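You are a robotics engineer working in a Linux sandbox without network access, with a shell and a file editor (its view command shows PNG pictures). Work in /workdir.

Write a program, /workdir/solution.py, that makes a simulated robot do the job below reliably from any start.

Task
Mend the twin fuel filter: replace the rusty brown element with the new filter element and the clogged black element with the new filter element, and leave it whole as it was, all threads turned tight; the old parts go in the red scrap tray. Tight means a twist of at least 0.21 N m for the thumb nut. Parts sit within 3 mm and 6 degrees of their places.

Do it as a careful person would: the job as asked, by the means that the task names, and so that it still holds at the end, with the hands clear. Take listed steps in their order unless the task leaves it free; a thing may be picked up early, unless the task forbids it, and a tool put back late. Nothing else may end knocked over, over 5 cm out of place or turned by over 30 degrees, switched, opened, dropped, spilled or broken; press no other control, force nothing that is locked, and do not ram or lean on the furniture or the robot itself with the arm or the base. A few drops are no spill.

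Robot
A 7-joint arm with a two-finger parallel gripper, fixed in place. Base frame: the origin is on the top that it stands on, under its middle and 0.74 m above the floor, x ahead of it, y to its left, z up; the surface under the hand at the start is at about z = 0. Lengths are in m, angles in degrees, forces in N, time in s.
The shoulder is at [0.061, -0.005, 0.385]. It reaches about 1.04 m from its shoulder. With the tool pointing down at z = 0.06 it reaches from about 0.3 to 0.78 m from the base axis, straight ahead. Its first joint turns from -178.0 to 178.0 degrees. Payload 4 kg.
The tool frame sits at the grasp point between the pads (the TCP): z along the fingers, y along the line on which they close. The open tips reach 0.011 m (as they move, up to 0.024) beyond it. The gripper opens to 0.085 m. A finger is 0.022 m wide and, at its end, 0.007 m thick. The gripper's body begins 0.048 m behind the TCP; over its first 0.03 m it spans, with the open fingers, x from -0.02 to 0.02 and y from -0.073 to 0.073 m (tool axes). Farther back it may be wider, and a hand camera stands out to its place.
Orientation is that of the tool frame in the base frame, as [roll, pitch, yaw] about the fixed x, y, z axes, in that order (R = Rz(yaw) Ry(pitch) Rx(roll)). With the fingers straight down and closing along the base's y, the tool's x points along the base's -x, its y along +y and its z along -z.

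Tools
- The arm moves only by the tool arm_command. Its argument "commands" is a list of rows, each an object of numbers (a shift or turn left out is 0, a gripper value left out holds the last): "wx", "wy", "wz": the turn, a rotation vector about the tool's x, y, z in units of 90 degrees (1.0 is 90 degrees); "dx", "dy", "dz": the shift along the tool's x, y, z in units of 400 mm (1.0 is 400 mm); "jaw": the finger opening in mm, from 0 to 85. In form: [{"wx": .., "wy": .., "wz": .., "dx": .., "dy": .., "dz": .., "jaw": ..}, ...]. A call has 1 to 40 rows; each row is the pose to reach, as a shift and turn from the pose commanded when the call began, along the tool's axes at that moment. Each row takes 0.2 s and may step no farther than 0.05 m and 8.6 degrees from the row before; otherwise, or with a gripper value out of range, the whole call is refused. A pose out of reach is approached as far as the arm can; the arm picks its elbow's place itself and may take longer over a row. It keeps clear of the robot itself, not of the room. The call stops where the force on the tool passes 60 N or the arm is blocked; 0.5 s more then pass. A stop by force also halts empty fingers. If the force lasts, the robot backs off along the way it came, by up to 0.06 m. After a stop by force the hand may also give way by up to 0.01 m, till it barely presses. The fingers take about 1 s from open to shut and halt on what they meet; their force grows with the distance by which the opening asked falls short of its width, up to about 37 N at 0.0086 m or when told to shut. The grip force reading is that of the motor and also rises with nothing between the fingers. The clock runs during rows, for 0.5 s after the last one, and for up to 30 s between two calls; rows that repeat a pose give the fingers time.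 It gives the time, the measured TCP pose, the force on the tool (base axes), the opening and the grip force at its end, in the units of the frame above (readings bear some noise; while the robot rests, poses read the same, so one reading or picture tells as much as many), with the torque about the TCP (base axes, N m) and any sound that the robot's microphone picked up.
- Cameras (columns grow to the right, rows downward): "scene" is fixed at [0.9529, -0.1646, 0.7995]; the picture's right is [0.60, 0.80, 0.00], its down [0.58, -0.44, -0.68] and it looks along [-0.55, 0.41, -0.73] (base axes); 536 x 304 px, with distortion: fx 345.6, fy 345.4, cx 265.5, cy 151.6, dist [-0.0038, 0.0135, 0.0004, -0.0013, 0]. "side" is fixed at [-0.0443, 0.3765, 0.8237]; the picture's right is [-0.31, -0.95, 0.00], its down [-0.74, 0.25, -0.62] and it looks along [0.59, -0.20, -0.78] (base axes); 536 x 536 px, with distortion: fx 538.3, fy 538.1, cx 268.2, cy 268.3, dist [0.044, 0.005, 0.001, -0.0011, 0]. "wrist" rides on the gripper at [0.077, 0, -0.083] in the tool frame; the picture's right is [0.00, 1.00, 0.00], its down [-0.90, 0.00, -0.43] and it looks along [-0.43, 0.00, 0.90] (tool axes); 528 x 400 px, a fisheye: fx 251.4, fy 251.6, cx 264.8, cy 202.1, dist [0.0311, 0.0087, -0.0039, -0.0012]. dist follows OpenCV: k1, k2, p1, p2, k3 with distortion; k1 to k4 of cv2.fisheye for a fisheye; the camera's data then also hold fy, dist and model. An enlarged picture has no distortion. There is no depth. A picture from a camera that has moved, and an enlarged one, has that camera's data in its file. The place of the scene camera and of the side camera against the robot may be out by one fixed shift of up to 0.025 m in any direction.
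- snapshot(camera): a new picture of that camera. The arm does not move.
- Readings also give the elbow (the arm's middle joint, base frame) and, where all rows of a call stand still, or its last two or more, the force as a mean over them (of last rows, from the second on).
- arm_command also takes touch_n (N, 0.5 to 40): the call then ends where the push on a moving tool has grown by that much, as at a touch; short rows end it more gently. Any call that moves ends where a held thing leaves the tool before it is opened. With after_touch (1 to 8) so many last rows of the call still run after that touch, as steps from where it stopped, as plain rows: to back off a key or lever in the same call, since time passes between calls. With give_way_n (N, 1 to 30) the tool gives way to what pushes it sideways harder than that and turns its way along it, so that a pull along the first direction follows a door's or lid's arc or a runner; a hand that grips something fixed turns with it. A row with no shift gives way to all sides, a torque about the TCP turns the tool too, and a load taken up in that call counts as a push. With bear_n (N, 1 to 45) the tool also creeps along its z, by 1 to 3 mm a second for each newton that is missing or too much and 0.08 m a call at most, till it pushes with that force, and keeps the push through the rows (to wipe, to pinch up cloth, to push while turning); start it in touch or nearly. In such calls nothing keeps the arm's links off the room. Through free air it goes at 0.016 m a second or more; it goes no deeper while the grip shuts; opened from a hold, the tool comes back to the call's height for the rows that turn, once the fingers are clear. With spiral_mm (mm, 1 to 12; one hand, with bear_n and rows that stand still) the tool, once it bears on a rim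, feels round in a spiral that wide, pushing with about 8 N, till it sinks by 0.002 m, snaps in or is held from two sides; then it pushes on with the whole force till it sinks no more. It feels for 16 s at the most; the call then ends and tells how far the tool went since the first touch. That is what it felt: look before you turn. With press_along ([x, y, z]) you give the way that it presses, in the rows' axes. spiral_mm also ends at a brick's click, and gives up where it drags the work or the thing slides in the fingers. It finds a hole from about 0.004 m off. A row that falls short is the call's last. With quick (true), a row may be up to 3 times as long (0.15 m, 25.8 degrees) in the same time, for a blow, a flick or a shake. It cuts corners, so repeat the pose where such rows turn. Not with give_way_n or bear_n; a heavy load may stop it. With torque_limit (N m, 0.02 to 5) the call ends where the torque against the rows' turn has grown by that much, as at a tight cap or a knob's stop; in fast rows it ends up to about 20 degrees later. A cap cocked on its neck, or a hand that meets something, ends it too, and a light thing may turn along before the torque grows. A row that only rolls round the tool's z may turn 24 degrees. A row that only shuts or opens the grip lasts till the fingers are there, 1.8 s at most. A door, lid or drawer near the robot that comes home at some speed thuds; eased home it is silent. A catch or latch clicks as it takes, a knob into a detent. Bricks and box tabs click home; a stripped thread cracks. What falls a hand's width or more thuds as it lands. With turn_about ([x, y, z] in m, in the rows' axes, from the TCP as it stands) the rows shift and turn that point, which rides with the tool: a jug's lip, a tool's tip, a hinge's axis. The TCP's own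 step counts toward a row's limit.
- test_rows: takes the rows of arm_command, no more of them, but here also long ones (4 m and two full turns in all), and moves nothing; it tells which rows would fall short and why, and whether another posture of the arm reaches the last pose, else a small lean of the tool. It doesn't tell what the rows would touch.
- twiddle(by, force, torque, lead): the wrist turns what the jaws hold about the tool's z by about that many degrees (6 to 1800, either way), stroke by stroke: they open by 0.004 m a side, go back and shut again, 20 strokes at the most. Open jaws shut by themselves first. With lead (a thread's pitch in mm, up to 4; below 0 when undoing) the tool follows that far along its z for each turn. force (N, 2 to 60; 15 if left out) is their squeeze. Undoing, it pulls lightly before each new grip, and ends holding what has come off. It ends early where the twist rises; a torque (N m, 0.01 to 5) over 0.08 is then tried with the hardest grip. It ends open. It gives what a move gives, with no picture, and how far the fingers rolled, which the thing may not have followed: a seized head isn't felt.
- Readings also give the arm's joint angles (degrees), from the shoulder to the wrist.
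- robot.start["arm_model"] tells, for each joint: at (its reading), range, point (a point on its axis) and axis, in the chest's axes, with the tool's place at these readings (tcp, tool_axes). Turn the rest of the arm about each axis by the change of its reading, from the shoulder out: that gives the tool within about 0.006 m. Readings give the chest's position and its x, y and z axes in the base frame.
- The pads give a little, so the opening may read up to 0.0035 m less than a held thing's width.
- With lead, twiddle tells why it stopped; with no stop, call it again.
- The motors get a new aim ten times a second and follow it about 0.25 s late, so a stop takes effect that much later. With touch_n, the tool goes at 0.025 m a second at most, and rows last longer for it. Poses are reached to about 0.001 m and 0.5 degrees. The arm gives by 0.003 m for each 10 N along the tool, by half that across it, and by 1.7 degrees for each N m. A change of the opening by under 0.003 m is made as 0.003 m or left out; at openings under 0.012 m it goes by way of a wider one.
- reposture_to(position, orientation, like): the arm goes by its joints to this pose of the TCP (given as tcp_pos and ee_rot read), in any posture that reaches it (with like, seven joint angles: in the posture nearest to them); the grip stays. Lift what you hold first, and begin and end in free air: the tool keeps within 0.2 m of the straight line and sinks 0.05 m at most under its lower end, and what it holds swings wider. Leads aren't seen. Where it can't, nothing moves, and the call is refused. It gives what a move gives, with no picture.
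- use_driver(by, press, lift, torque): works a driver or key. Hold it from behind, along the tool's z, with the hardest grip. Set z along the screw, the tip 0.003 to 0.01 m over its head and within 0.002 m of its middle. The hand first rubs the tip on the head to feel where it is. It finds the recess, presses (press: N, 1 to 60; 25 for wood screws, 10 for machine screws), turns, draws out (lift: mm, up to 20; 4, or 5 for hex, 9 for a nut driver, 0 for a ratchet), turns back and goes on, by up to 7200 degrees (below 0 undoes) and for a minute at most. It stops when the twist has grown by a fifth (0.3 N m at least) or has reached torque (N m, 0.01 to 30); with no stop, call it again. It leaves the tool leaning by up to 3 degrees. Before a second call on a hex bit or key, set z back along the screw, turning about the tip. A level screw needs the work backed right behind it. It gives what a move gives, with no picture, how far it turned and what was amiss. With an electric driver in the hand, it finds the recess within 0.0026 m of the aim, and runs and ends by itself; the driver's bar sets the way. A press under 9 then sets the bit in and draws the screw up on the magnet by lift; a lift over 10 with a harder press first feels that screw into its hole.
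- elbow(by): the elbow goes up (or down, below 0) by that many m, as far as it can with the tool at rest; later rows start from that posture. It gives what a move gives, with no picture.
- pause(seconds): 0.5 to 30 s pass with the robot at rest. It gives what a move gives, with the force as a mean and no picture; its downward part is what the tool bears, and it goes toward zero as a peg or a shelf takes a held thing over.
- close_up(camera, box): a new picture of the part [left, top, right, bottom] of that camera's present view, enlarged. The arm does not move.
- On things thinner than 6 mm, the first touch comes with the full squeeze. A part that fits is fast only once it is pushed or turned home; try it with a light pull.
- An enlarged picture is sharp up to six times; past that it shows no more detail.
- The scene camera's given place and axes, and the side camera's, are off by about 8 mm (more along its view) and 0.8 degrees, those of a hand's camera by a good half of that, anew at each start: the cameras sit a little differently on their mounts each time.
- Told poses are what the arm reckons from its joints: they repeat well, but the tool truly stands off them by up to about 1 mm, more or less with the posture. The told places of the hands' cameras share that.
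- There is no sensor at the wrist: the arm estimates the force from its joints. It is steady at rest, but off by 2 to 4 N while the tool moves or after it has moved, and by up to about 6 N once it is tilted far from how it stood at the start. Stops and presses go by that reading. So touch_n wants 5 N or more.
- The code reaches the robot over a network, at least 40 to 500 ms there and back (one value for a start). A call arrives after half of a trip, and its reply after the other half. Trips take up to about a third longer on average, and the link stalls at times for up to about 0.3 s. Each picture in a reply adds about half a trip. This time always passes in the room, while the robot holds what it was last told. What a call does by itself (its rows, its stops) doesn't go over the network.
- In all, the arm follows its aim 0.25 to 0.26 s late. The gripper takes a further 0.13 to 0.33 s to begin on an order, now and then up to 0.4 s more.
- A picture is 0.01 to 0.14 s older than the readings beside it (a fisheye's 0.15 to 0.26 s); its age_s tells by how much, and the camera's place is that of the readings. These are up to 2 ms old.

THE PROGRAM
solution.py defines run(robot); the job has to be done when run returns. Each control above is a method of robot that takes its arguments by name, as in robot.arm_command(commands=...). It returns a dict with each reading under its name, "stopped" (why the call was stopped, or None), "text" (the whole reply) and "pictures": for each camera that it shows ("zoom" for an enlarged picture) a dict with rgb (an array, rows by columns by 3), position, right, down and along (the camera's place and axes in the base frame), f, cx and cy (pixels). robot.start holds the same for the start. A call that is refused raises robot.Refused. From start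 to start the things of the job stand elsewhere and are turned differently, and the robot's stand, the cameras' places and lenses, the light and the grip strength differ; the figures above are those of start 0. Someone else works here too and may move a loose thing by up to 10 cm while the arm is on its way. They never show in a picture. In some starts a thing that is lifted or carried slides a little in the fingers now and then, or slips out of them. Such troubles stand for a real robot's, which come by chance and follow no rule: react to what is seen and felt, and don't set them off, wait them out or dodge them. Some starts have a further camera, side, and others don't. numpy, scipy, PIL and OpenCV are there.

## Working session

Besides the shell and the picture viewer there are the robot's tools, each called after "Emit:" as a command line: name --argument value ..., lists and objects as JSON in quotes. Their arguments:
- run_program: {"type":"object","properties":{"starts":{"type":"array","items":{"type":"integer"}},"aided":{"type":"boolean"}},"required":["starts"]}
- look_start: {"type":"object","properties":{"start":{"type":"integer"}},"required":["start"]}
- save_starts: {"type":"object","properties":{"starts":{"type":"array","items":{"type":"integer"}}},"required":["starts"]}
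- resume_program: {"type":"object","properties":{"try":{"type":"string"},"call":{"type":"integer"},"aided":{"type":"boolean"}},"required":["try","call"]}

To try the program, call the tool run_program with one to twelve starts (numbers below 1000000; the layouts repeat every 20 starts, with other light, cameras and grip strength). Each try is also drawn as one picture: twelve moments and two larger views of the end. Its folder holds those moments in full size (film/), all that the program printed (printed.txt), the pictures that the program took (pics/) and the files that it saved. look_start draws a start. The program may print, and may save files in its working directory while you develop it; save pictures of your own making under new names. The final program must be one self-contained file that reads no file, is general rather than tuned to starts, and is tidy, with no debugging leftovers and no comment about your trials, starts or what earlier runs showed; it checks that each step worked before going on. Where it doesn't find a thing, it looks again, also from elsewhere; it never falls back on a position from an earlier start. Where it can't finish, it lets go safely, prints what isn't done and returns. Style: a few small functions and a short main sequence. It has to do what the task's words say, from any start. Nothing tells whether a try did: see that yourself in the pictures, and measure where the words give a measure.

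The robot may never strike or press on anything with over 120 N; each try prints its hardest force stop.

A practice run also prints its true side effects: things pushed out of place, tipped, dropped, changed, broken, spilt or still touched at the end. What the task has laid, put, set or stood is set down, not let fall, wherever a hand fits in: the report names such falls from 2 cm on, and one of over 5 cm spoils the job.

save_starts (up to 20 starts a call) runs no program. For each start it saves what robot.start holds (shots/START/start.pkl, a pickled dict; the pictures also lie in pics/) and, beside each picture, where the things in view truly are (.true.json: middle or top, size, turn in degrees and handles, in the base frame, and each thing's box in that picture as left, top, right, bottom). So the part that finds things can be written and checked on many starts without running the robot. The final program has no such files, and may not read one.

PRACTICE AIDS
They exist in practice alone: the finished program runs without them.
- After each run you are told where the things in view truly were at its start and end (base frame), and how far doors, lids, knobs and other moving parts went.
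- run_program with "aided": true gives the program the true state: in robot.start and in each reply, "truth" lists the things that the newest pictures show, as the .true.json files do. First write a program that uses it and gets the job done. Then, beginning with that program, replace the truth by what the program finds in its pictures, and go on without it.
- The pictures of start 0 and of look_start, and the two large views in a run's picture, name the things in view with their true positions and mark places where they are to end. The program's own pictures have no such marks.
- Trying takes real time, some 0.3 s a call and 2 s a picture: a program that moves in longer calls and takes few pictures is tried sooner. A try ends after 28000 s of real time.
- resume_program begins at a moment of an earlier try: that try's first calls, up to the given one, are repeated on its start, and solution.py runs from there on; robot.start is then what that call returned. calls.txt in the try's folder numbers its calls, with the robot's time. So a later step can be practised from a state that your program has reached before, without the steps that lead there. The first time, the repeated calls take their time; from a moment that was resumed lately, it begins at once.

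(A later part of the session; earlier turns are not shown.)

Emit:
run_program --starts '[0]' --aided true

```text
start 0: the program ran to its end; ended at 150 s after 58 calls; force stops 0; side effects: tf nut0 is still touched; picture: runs/004_start0/film.png
truly, at the start (base frame, m): clamp bar middle [0.48, 0.205, 0.155], turned 0.0 degrees; new filter element middle [0.386, 0.374, 0.042], turned -61.0 degrees; filter bowl middle [0.434, 0.205, 0.134], turned 0.0 degrees; new filter element middle [0.218, 0.285, 0.043], turned -56.0 degrees; filter bowl middle [0.526, 0.205, 0.134], turned 0.0 degrees; thumb nut middle [0.434, 0.205, 0.167], turned 0.0 degrees; thumb nut middle [0.526, 0.205, 0.167], turned 0.0 degrees; rusty brown element middle [0.434, 0.205, 0.094], turned 0.0 degrees; clogged black element middle [0.526, 0.205, 0.094], turned 0.0 degrees; scrap top [0.725, 0.28, 0.016], turned 0.0 degrees; twin filter head middle [0.48, 0.205, 0.095], turned 0.0 degrees; filter board middle [0.48, 0.245, 0.007], turned 0.0 degrees; leaflet middle [0.438, 0.554, 0.133], turned 5.0 degrees; red scrap tray middle [0.725, 0.28, 0.026], turned 0.0 degrees
truly, at the end (base frame, m): clamp bar middle [0.48, 0.204, 0.155], turned 0.0 degrees; new filter element middle [0.386, 0.374, 0.042], turned -61.0 degrees; filter bowl middle [0.434, 0.204, 0.134], turned 0.0 degrees; new filter element middle [0.218, 0.285, 0.043], turned -56.0 degrees; filter bowl middle [0.526, 0.204, 0.134], turned 0.0 degrees; thumb nut middle [0.434, 0.204, 0.208], turned -140.0 degrees; thumb nut middle [0.526, 0.204, 0.167], turned 0.0 degrees; rusty brown element middle [0.434, 0.204, 0.094], turned 0.0 degrees; clogged black element middle [0.526, 0.204, 0.094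], turned 0.0 degrees; scrap top [0.725, 0.28, 0.016], turned 0.0 degrees; twin filter head middle [0.48, 0.204, 0.095], turned 0.0 degrees; filter board middle [0.48, 0.245, 0.007], turned 0.0 degrees; red scrap tray middle [0.725, 0.28, 0.026], turned 0.0 degrees; leaflet middle [0.438, 0.554, 0.133], turned 5.0 degrees
inger_force: 36.4 ; joint angles: [-11.7, 54.9, -70.1, 106.6, 58.8, 64.5, 63.7] | stopped None
    T thumb nut [0.434, 0.204, 0.175] -19.0 0 [0.166, 0.183] {}
    T thumb nut [0.526, 0.204, 0.167] 0.0 0 [0.159, 0.176] {}
arm_command {} | clock: 130.6 ; tcp_pos: [0.4335, 0.2042, 0.1917] ; ee_rot: [179.9, 0.3, 145.0] ; wrist_force: [-0.2, -2.9, 0.3] ; torque: [0.19, 0.42, 0.01] ; width: 0.028 ; finger_force: 37.1 ; joint angles: [-11.7, 54.9, -70.0, 106.5, 58.8, 64.5, 63.7] | stopped None
JAW 38 | clock: 132.1 ; tcp_pos: [0.4336, 0.2042, 0.1918] ; ee_rot: [179.9, 0.3, 144.9] ; wrist_force: [1.2, -2.4, 0.5] ; mean force: [0.91, -2.48, 0.17] ; torque: [0.24, 0.39, 0.02] ; width: 0.038 ; finger_force: 0.0 ; joint angles: [-11.7, 54.9, -70.0, 106.5, 58.8, 64.5, 63.7] | stopped None
arm_command {} | clock: 136.3 ; tcp_pos: [0.4338, 0.2043, 0.192] ; ee_rot: [-179.8, 0.0, -95.0] ; wrist_force: [0.5, -1.4, 0.6] ; torque: [0.08, 0.16, -0.07] ; width: 0.038 ; finger_force: 0.1 ; joint angles: [71.3, 50.4, 70.8, 109.6, -54.8, 62.9, -72.3] | stopped None
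real 1798953204

JAW 15 | clock: 138.2 ; tcp_pos: [0.4343, 0.2042, 0.1923] ; ee_rot: [-179.7, 0.0, -95.0] ; wrist_force: [2.0, -1.3, 0.9] ; mean force: [1.0, -1.46, 0.76] ; torque: [0.03, 0.14, -0.1] ; width: 0.028 ; finger_force: 36.6 ; joint angles: [71.3, 50.3, 70.8, 109.6, -54.7, 62.8, -72.3] | stopped None
arm_command {} | clock: 142.3 ; tcp_pos: [0.4343, 0.204, 0.1931] ; ee_rot: [-180.0, -0.1, 145.0] ; wrist_force: [1.4, 0.3, 0.1] ; torque: [0.05, 0.36, 0.05] ; width: 0.028 ; finger_force: 36.6 ; joint angles: [-10.6, 52.0, -66.0, 106.2, 55.0, 61.3, 67.1] | stopped None
arm_command {} | clock: 144.0 ; tcp_pos: [0.4344, 0.2039, 0.1954] ; ee_rot: [-180.0, -0.1, 144.8] ; wrist_force: [1.7, 0.5, -1.0] ; mean force: [1.73, 0.47, -0.98] ; torque: [-0.05, 0.39, -0.13] ; width: 0.028 ; finger_force: 36.9 ; joint angles: [-10.6, 51.7, -66.0, 106.0, 54.5, 61.5, 67.3] | stopped None
    T thumb nut [0.434, 0.204, 0.178] -140.0 0 [0.169, 0.187] {}
    T thumb nut [0.526, 0.204, 0.167] 0.0 0 [0.159, 0.176] {}
GO [0.4344 0.2039 0.2254] {'touch_n': 8} | clock: 147.1 ; tcp_pos: [0.4341, 0.2038, 0.2255] ; ee_rot: [-180.0, -0.1, 144.8] ; wrist_force: [0.7, -0.2, -1.2] ; torque: [0.17, 0.28, -0.13] ; width: 0.028 ; finger_force: 37.0 ; joint angles: [-12.0, 49.1, -68.6, 104.2, 51.0, 64.6, 69.8] | stopped None
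    T thumb nut [0.434, 0.204, 0.208] -140.0 0 [0.2, 0.217] {}
    T thumb nut [0.526, 0.204, 0.167] 0.0 0 [0.159, 0.176] {}
```

```bash
cd /workdir; cat > last.sh <<'EOF'
ls -d /workdir/runs/* | sort | tail -${1:-1}
EOF
cat $(sh last.sh)/printed.txt | sed -e 's/wrist_force/F/; s/finger_force/ff/; s/joint angles/q/; s/| stopped None//; s/mean force/mF/;s/arm_command//' | grep -v '0.526, 0.205' | grep -v '^$' | cut -c1-260 | awk 'NR<16 || NR>38'
```

```text
start | clock: 0.0 ; tcp_pos: [0.486, 0.2432, 0.3975] ; ee_rot: [180.0, 0.0, 180.0] ; F: [0.0, 0.0, 0.1] ; torque: [0.0, 0.01, 0.0] ; width: 0.0852 ; ff: 0.0 ; q: [14.5, 27.8, -25.0, 74.3, 11.5, 80.4, 141.0] 
reposture_to {'position': [0.434, 0.205, 0.3], 'orientation': [180, 0, 25.0], 'like': [np.float64(28.728396171303977), 25, 0, 85, 0, 70, np.float64(-3.7283961713039844)]} | clock: 8.5 ; tcp_pos: [0.4342, 0.205, 0.3005] ; ee_rot: [179.9, 0.1, 24.9] ; F: [-0.2, 
GO [0.434 0.205 0.22 ] {} | clock: 12.5 ; tcp_pos: [0.4338, 0.206, 0.2198] ; ee_rot: [-180.0, 0.2, -94.9] ; F: [1.3, 0.2, 1.2] ; torque: [-0.05, 0.35, 0.09] ; width: 0.04 ; ff: 0.1 ; q: [41.5, 29.6, 18.4, 106.7, -12.9, 45.6, -111.2] 
GO [0.434 0.205 0.185] {} | clock: 13.8 ; tcp_pos: [0.4338, 0.204, 0.1852] ; ee_rot: [180.0, 0.2, -94.8] ; F: [0.1, -0.8, 3.0] ; torque: [0.17, 0.13, 0.02] ; width: 0.04 ; ff: 0.0 ; q: [39.6, 33.1, 16.1, 108.7, -14.0, 39.9, -110.0] 
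real 1798952803
JAW 15 | clock: 15.7 ; tcp_pos: [0.4337, 0.2044, 0.1849] ; ee_rot: [179.8, -0.2, -94.8] ; F: [-1.6, -0.1, 3.2] ; mF: [-1.03, -0.27, 3.17] ; torque: [0.05, 0.04, 0.04] ; width: 0.0288 ; ff: 37.0 ; q: [39.9, 33.4, 16.3, 108.3, -13.7, 40.6, -110.4] 
 {} | clock: 20.0 ; tcp_pos: [0.4327, 0.2056, 0.1847] ; ee_rot: [179.9, 0.1, 145.5] ; F: [-3.7, 3.1, 1.4] ; torque: [0.04, 0.38, -0.22] ; width: 0.028 ; ff: 37.0 ; q: [-13.1, 61.1, -76.7, 106.8, 64.7, 70.5, 59.6] 
    T thumb nut [0.434, 0.205, 0.168] -141.0 0 [0.16, 0.177] {}
JAW 38 | clock: 22.9 ; tcp_pos: [0.4329, 0.2055, 0.1848] ; ee_rot: [179.8, 0.1, 145.5] ; F: [0.4, -1.0, 1.5] ; mF: [-0.06, -0.63, 1.23] ; torque: [0.18, 0.34, -0.21] ; width: 0.038 ; ff: 0.1 ; q: [-13.1, 61.0, -76.6, 106.9, 64.7, 70.3, 59.6] 
 {} | clock: 27.0 ; tcp_pos: [0.4342, 0.2051, 0.1859] ; ee_rot: [-179.9, -0.1, -95.0] ; F: [0.4, -1.4, 1.0] ; torque: [0.11, 0.12, 0.13] ; width: 0.038 ; ff: 0.0 ; q: [69.8, 49.0, 67.0, 109.5, -53.1, 60.0, -74.1] 
real 1798952852
JAW 15 | clock: 28.9 ; tcp_pos: [0.4339, 0.2043, 0.1859] ; ee_rot: [-180.0, -0.1, -95.0] ; F: [-1.1, -0.2, 0.6] ; mF: [-0.33, -0.3, 0.6] ; torque: [0.02, 0.2, 0.03] ; width: 0.028 ; ff: 36.7 ; q: [69.6, 48.9, 66.8, 109.6, -53.0, 60.0, -74.1] 
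 {} | clock: 33.2 ; tcp_pos: [0.4332, 0.2049, 0.1864] ; ee_rot: [179.8, 0.2, 145.6] ; F: [-1.2, 1.9, 0.9] ; torque: [0.24, 0.55, 0.01] ; width: 0.028 ; ff: 37.6 ; q: [-9.4, 51.0, -63.3, 107.0, 54.6, 58.7, 67.7] 
    T thumb nut [0.434, 0.204, 0.169] 100.0 0 [0.161, 0.178] {}
JAW 38 | clock: 36.4 ; tcp_pos: [0.4333, 0.2047, 0.1864] ; ee_rot: [179.7, 0.2, 145.9] ; F: [1.5, -0.6, 1.4] ; mF: [0.96, -0.08, 0.96] ; torque: [0.16, 0.43, 0.03] ; width: 0.038 ; ff: 0.1 ; q: [-9.5, 50.9, -63.3, 107.1, 54.6, 58.5, 68.1] 
 {} | clock: 95.7 ; tcp_pos: [0.4335, 0.2044, 0.1903] ; ee_rot: [180.0, 0.1, 145.1] ; F: [-4.1, 2.3, -0.5] ; torque: [-0.05, -0.02, 0.03] ; width: 0.028 ; ff: 37.6 ; q: [-9.7, 50.9, -63.9, 106.5, 54.1, 59.6, 67.8] 
 {} | clock: 97.4 ; tcp_pos: [0.4335, 0.2044, 0.1903] ; ee_rot: [179.9, 0.1, 145.3] ; F: [-2.0, 3.5, -7.4] ; mF: [-2.03, 3.47, -7.3] ; torque: [0.01, 0.01, 0.03] ; width: 0.028 ; ff: 37.3 ; q: [-9.8, 50.9, -64.0, 106.6, 54.1, 59.5, 67.9] 
    T thumb nut [0.434, 0.204, 0.173] -138.0 0 [0.165, 0.182] {}
 {} | clock: 99.4 ; tcp_pos: [0.4335, 0.2044, 0.1903] ; ee_rot: [179.9, 0.1, 145.0] ; F: [-1.6, 0.8, -0.6] ; torque: [0.05, 0.04, 0.07] ; width: 0.028 ; ff: 36.5 ; q: [-9.7, 50.7, -63.7, 106.6, 54.0, 59.3, 67.8] 
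JAW 38 | clock: 101.0 ; tcp_pos: [0.4339, 0.2042, 0.1902] ; ee_rot: [179.9, 0.2, 144.9] ; F: [-0.3, 0.0, -0.8] ; mF: [-0.71, 0.4, -0.77] ; torque: [0.06, 0.0, 0.07] ; width: 0.038 ; ff: 0.1 ; q: [-9.7, 50.7, -63.6, 106.6, 54.0, 59.2, 67.7] 
 {} | clock: 105.3 ; tcp_pos: [0.4339, 0.2044, 0.1908] ; ee_rot: [-180.0, 0.0, -95.0] ; F: [2.0, -0.7, 0.7] ; torque: [0.11, 0.46, -0.06] ; width: 0.038 ; ff: 0.1 ; q: [70.0, 48.9, 67.9, 109.4, -52.9, 60.9, -74.0] 
real 1798953103
JAW 15 | clock: 107.1 ; tcp_pos: [0.4341, 0.2042, 0.1905] ; ee_rot: [-180.0, 0.0, -95.0] ; F: [2.1, -0.4, 1.2] ; mF: [2.02, -0.55, 0.93] ; torque: [0.06, 0.45, -0.08] ; width: 0.028 ; ff: 36.6 ; q: [70.0, 48.8, 67.8, 109.4, -52.9, 60.8, -74.1] 
 {} | clock: 111.2 ; tcp_pos: [0.4335, 0.2041, 0.191] ; ee_rot: [179.8, 0.2, 145.1] ; F: [-2.4, -0.1, 0.1] ; torque: [0.02, 0.08, -0.05] ; width: 0.028 ; ff: 36.8 ; q: [-10.9, 52.9, -67.1, 106.6, 56.6, 62.0, 65.6] 
 {} | clock: 113.0 ; tcp_pos: [0.4336, 0.204, 0.191] ; ee_rot: [179.8, 0.1, 144.9] ; F: [0.1, 0.6, -7.8] ; mF: [-0.06, 0.95, -7.38] ; torque: [0.06, 0.05, -0.01] ; width: 0.028 ; ff: 36.7 ; q: [-10.9, 52.8, -67.0, 106.6, 56.4, 61.8, 65.6] 
    T thumb nut [0.434, 0.204, 0.174] 101.0 0 [0.166, 0.183] {}
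 {} | clock: 115.0 ; tcp_pos: [0.4336, 0.204, 0.191] ; ee_rot: [179.7, 0.1, 144.8] ; F: [-1.1, -1.5, 0.1] ; torque: [0.09, 0.07, -0.02] ; width: 0.028 ; ff: 37.3 ; q: [-11.0, 52.7, -67.0, 106.7, 56.4, 61.6, 65.6] 
JAW 38 | clock: 116.6 ; tcp_pos: [0.434, 0.2043, 0.1911] ; ee_rot: [-179.8, 0.1, 144.8] ; F: [0.3, -1.1, 0.2] ; mF: [-0.08, -1.29, -0.17] ; torque: [0.07, 0.17, -0.03] ; width: 0.038 ; ff: 0.1 ; q: [-10.6, 52.9, -66.9, 106.1, 56.1, 62.3, 65.9] 
 {} | clock: 120.9 ; tcp_pos: [0.4345, 0.2045, 0.1915] ; ee_rot: [-179.9, 0.2, -95.0] ; F: [-1.1, -0.1, 3.1] ; torque: [0.13, -0.2, -0.02] ; width: 0.038 ; ff: 0.0 ; q: [69.3, 47.8, 66.4, 109.4, -51.9, 59.8, -74.8] 
real 1798953152
JAW 15 | clock: 122.7 ; tcp_pos: [0.4341, 0.2039, 0.191] ; ee_rot: [179.9, 0.2, -94.9] ; F: [-1.3, 0.3, 3.8] ; mF: [-1.15, 0.2, 3.65] ; torque: [0.12, -0.04, 0.01] ; width: 0.028 ; ff: 36.5 ; q: [69.2, 47.7, 66.2, 109.4, -51.8, 59.8, -74.6] 
 {} | clock: 126.9 ; tcp_pos: [0.4335, 0.2042, 0.1917] ; ee_rot: [179.9, 0.2, 145.3] ; F: [-1.7, -1.3, 0.3] ; torque: [0.22, 0.44, -0.02] ; width: 0.028 ; ff: 36.6 ; q: [-11.8, 55.1, -70.4, 106.6, 59.0, 64.7, 63.8] 
 {} | clock: 128.6 ; tcp_pos: [0.4335, 0.2042, 0.1917] ; ee_rot: [179.9, 0.3, 145.0] ; F: [0.6, -1.0, -8.0] ; mF: [0.41, -0.67, -7.39] ; torque: [0.23, 0.37, 0.02] ; width: 0.028 ; ff: 36.4 ; q: [-11.7, 54.9, -70.1, 106.6, 58.8, 64.5, 63.7] 
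    T thumb nut [0.434, 0.204, 0.175] -19.0 0 [0.166, 0.183] {}
    T thumb nut [0.526, 0.204, 0.167] 0.0 0 [0.159, 0.176] {}
 {} | clock: 130.6 ; tcp_pos: [0.4335, 0.2042, 0.1917] ; ee_rot: [179.9, 0.3, 145.0] ; F: [-0.2, -2.9, 0.3] ; torque: [0.19, 0.42, 0.01] ; width: 0.028 ; ff: 37.1 ; q: [-11.7, 54.9, -70.0, 106.5, 58.8, 64.5, 63.7] 
JAW 38 | clock: 132.1 ; tcp_pos: [0.4336, 0.2042, 0.1918] ; ee_rot: [179.9, 0.3, 144.9] ; F: [1.2, -2.4, 0.5] ; mF: [0.91, -2.48, 0.17] ; torque: [0.24, 0.39, 0.02] ; width: 0.038 ; ff: 0.0 ; q: [-11.7, 54.9, -70.0, 106.5, 58.8, 64.5, 63.7] 
 {} | clock: 136.3 ; tcp_pos: [0.4338, 0.2043, 0.192] ; ee_rot: [-179.8, 0.0, -95.0] ; F: [0.5, -1.4, 0.6] ; torque: [0.08, 0.16, -0.07] ; width: 0.038 ; ff: 0.1 ; q: [71.3, 50.4, 70.8, 109.6, -54.8, 62.9, -72.3] 
real 1798953204
JAW 15 | clock: 138.2 ; tcp_pos: [0.4343, 0.2042, 0.1923] ; ee_rot: [-179.7, 0.0, -95.0] ; F: [2.0, -1.3, 0.9] ; mF: [1.0, -1.46, 0.76] ; torque: [0.03, 0.14, -0.1] ; width: 0.028 ; ff: 36.6 ; q: [71.3, 50.3, 70.8, 109.6, -54.7, 62.8, -72.3] 
 {} | clock: 142.3 ; tcp_pos: [0.4343, 0.204, 0.1931] ; ee_rot: [-180.0, -0.1, 145.0] ; F: [1.4, 0.3, 0.1] ; torque: [0.05, 0.36, 0.05] ; width: 0.028 ; ff: 36.6 ; q: [-10.6, 52.0, -66.0, 106.2, 55.0, 61.3, 67.1] 
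 {} | clock: 144.0 ; tcp_pos: [0.4344, 0.2039, 0.1954] ; ee_rot: [-180.0, -0.1, 144.8] ; F: [1.7, 0.5, -1.0] ; mF: [1.73, 0.47, -0.98] ; torque: [-0.05, 0.39, -0.13] ; width: 0.028 ; ff: 36.9 ; q: [-10.6, 51.7, -66.0, 106.0, 54.5, 61.5, 67.3] 
    T thumb nut [0.434, 0.204, 0.178] -140.0 0 [0.169, 0.187] {}
    T thumb nut [0.526, 0.204, 0.167] 0.0 0 [0.159, 0.176] {}
GO [0.4344 0.2039 0.2254] {'touch_n': 8} | clock: 147.1 ; tcp_pos: [0.4341, 0.2038, 0.2255] ; ee_rot: [-180.0, -0.1, 144.8] ; F: [0.7, -0.2, -1.2] ; torque: [0.17, 0.28, -0.13] ; width: 0.028 ; ff: 37.0 ; q: [-12.0, 49.1, -68.6, 104.2, 51.0, 64.6, 69.8] 
    T thumb nut [0.434, 0.204, 0.208] -140.0 0 [0.2, 0.217] {}
    T thumb nut [0.526, 0.204, 0.167] 0.0 0 [0.159, 0.176] {}
```

```bash
cd /workdir && cat > dev2.py <<'EOF'
import numpy as np, pickle, os, cv2
from scipy.spatial.transform import Rotation as Rot
np.set_printoptions(precision=4,suppress=True,linewidth=200)
UP=np.array([0,0,1.]); SH=np.array([0.06,0,0.385])
def wrap(a): return (a+180)%360-180
def azim(p): return np.degrees(np.arctan2(p[1]-SH[1],p[0]-SH[0]))
def down(h,axis=UP):
    return swing(axis).as_matrix()@Rot.from_euler('xyz',[180,0,h],degrees=True).as_matrix()
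def swing(axis):
    c=np.cross(UP,axis); s=np.linalg.norm(c)
    return Rot.from_rotvec(c/max(s,1e-12)*np.arctan2(s,axis[2]))
def split(p,R):
    sw=swing(-R[:,2]); x=sw.inv().apply(R[:,0]); az=azim(p)
    return sw.as_rotvec(), az+wrap(np.degrees(np.arctan2(x[1],x[0]))-az)
def at(p,z): return np.array([p[0],p[1],z])
def hv(h): return np.array([np.cos(np.radians(h)),np.sin(np.radians(h)),0])
def real(): return int(os.popen('date +%s').read())
class Arm:
    def __init__(s,robot):
        s.robot=robot; s.n=0; s.t0=real(); print('REAL',s.t0); s.take(robot.start,'start'); s.ap,s.aR=s.p,s.R
    def take(s,r,tag):
        s.last=r
        s.p=np.array(r['tcp_pos'],float); s.R=Rot.from_euler('xyz',r['ee_rot'],degrees=True).as_matrix()
        s.F=np.array(r.get('mean force',r['wrist_force'])); s.w=r['width']
        extra=[l for l in r['text'].split('\n') if not l.startswith(('chest','elbow:','joint','clock','tcp_pos','ee_rot','wrist_f','mean f','torque:','width','finger_f'))]
        print(f"#{s.n} {r['clock']}s/{real()-s.t0} {tag} | p{np.round(s.p*1000,1).tolist()} r{r['ee_rot']} F{np.round(s.F,1).tolist()} Tz{r['torque'][2]} w{r['width']*1000:.1f} g{r['finger_force']} q3,7={r['joint angles'][2]:.0f},{r['joint angles'][6]:.0f}",*extra)
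        s.n+=1
        return r
    def path(s,way,jaw=None,step=0.048,hold=0,sync=0.5,tag='',**kw):
        poses=[];p0,R0=s.ap,s.aR
        for p1,R1 in way:
            R1=R0 if R1 is None else R1
            (w0,h0),(w1,h1)=split(p0,R0),split(p1,R1)
            n=int(np.ceil(max(1e-6,np.linalg.norm(p1-p0)/step,np.hypot(h1-h0,np.degrees(np.linalg.norm(w1-w0)))/7.6)))
            for t in np.arange(1,n+1)/n:
                poses.append((p0+t*(p1-p0),Rot.from_rotvec(w0+t*(w1-w0)).as_matrix()@down(h0+t*(h1-h0))))
            p0,R0=p1,R1
        poses+=[poses[-1]]*hold
        for i in range(0,len(poses),40):
            rows=[]
            for p,R in poses[i:i+40]:
                v=np.r_[s.aR.T@(p-s.ap)/0.4,Rot.from_matrix(s.aR.T@R).as_rotvec(degrees=True)/90]
                rows.append(dict(zip(('dx','dy','dz','wx','wy','wz'),v.tolist())))
                if jaw is not None: rows[-1]['jaw']=jaw
            r=s.take(s.robot.arm_command(commands=rows,**kw),f'GO {tag} {len(rows)}r {np.round(p*1000,1).tolist()} {kw or ""}')
            s.ap,s.aR=p,R
            s.sync(1 if r['stopped'] or 'out of reach' in r['text'] or 'bear_n' in kw else sync)
        return r
    def sync(s,g):
        s.ap=s.ap+g*(s.p-s.ap); s.aR=s.aR@Rot.from_rotvec(g*Rot.from_matrix(s.aR.T@s.R).as_rotvec()).as_matrix()
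    def go(s,p,R=None,**kw): return s.path([(np.array(p,float),R)],**kw)
    def jaw(s,j): return s.take(s.robot.arm_command(commands=[{'jaw':j}]),f'JAW {j}')
    def raw(s,rows,tag='',**kw):
        r=s.take(s.robot.arm_command(commands=rows,**kw),f'RAW {tag} {len(rows)}r {kw or ""}')
        l=rows[-1]
        s.ap=s.ap+s.aR@np.array([l.get(k,0) for k in('dx','dy','dz')])*0.4
        s.aR=s.aR@Rot.from_rotvec([90*l.get(k,0) for k in('wx','wy','wz')],degrees=True).as_matrix()
        if r['stopped'] or 'out of reach' in r['text'] or 'bear_n' in kw: s.sync(1)
        return r
    def call(s,name,**kw):
        r=s.take(getattr(s.robot,name)(**kw),f'{name} {kw if name!="reposture_to" else ""}'); s.sync(1); return r
    def post(s,p,h):
        az=azim(p)
        return s.call('reposture_to',position=list(map(float,p)),orientation=[180,0,float(h)],like=[float(az),20,0,85,0,75,float(wrap(h-az))])
    def things(s,name,r=None):
        return [t for t in (r or s.last)['truth'] if name in t['name']]
    def keep(s,r,cam,tag):
        s.n+=1; s.last=dict(s.last,truth=r.get('truth'))
        d=dict(r['pictures'][cam],tcp=s.p,R=s.R,width=s.w,truth=r.get('truth'),tag=tag,q=s.last['joint angles'])
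        pickle.dump(d,open(f'v{s.n-1:03d}_{tag}.pkl','wb')); return d
    def snap(s,tag,cam='wrist'): return s.keep(s.robot.snapshot(camera=cam),cam,tag)
    def zoom(s,P,rad,tag):
        d=s.R.T@(P-s.p)-[0.077,0,-0.083]
        c=np.array([[0,1,0],[-0.9026,0,-0.4305],[-0.4305,0,0.9026]])@d
        r=np.hypot(*c[:2]); th=np.arctan2(r,c[2]); uv=c[:2]/max(r,1e-9)*th*(1+0.0311*th*th)*251.5+[264.8,202.1]
        h=251.5*np.arctan(rad/np.linalg.norm(d))
        box=[int(max(0,uv[0]-h)),int(max(0,uv[1]-h)),int(min(528,uv[0]+h)),int(min(400,uv[1]+h))]
        return s.keep(s.robot.close_up(camera='wrist',box=box),'zoom',tag)
    def rel(s,name):
        ts=s.things(name)
        if not ts: print('   no',name); return
        t=min(ts,key=lambda t:np.linalg.norm(t['centre']-s.p))
        print('      T',t['name'],t['centre'],'in tool',np.round(s.R.T@(t['centre']-s.p)*1000,1),'tilt',t['tilt'],'yaw',t['yaw']); return t
EOF
cat > solution.py <<'EOF'
import sys,os,time; sys.path.insert(0,'/workdir')
from dev2 import *
def run(robot):
    a=Arm(robot)
    bar=a.things('clamp bar')[0]; C=at(bar['centre'],0); yaw=bar['yaw']; U=hv(yaw); V=hv(yaw+90)
    a.post(at(C-0.08*U+0.03*V,0.40),yaw)
    a.snap('survey'); a.zoom(C-0.1*U+0.08*V,0.25,'surveyz')
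    for k,(h,u,v,z) in enumerate([(0,0.02,0,0.23),(80,0,0.01,0.23),(-70,0,-0.01,0.23)]):
        a.go(at(C+u*U+v*V,z),down(yaw+h))
        a.zoom(at(C,0.176),0.07,f'cal{k}')
    els=a.things('new',robot.start)
    for k,e in enumerate(els):
        P=np.array(e['centre']); h=azim(P)
        a.path([(at(P,0.26),down(yaw+90)),(at(P,0.14),None)],jaw=85)
        a.snap(f'el{k}'); t=a.rel('new'); P=np.array(t['centre'])
        a.zoom(P,0.06,f'elz{k}')
        if t['tilt']>5: continue
        a.path([(at(P,0.12),None),(P+0.018*UP,None)],jaw=75,step=0.03)
        a.jaw(0); a.rel('new')
        a.go(at(P,0.27)); a.rel('new')
        a.zoom(a.p,0.05,f'hand{k}'); a.rel('new')
        Q=C-0.16*V+(0.1*k)*U
        a.path([(at(Q,0.27),down(yaw-60)),(at(Q,0.056),None)]); a.rel('new')
        a.zoom(a.p,0.05,f'handb{k}'); a.rel('new')
        a.go(at(Q,0.04),touch_n=6); a.rel('new')
        a.jaw(75); a.rel('new')
        a.go(at(Q,0.26))
    print('REAL',real())
EOF
```

```text
(no output)
```

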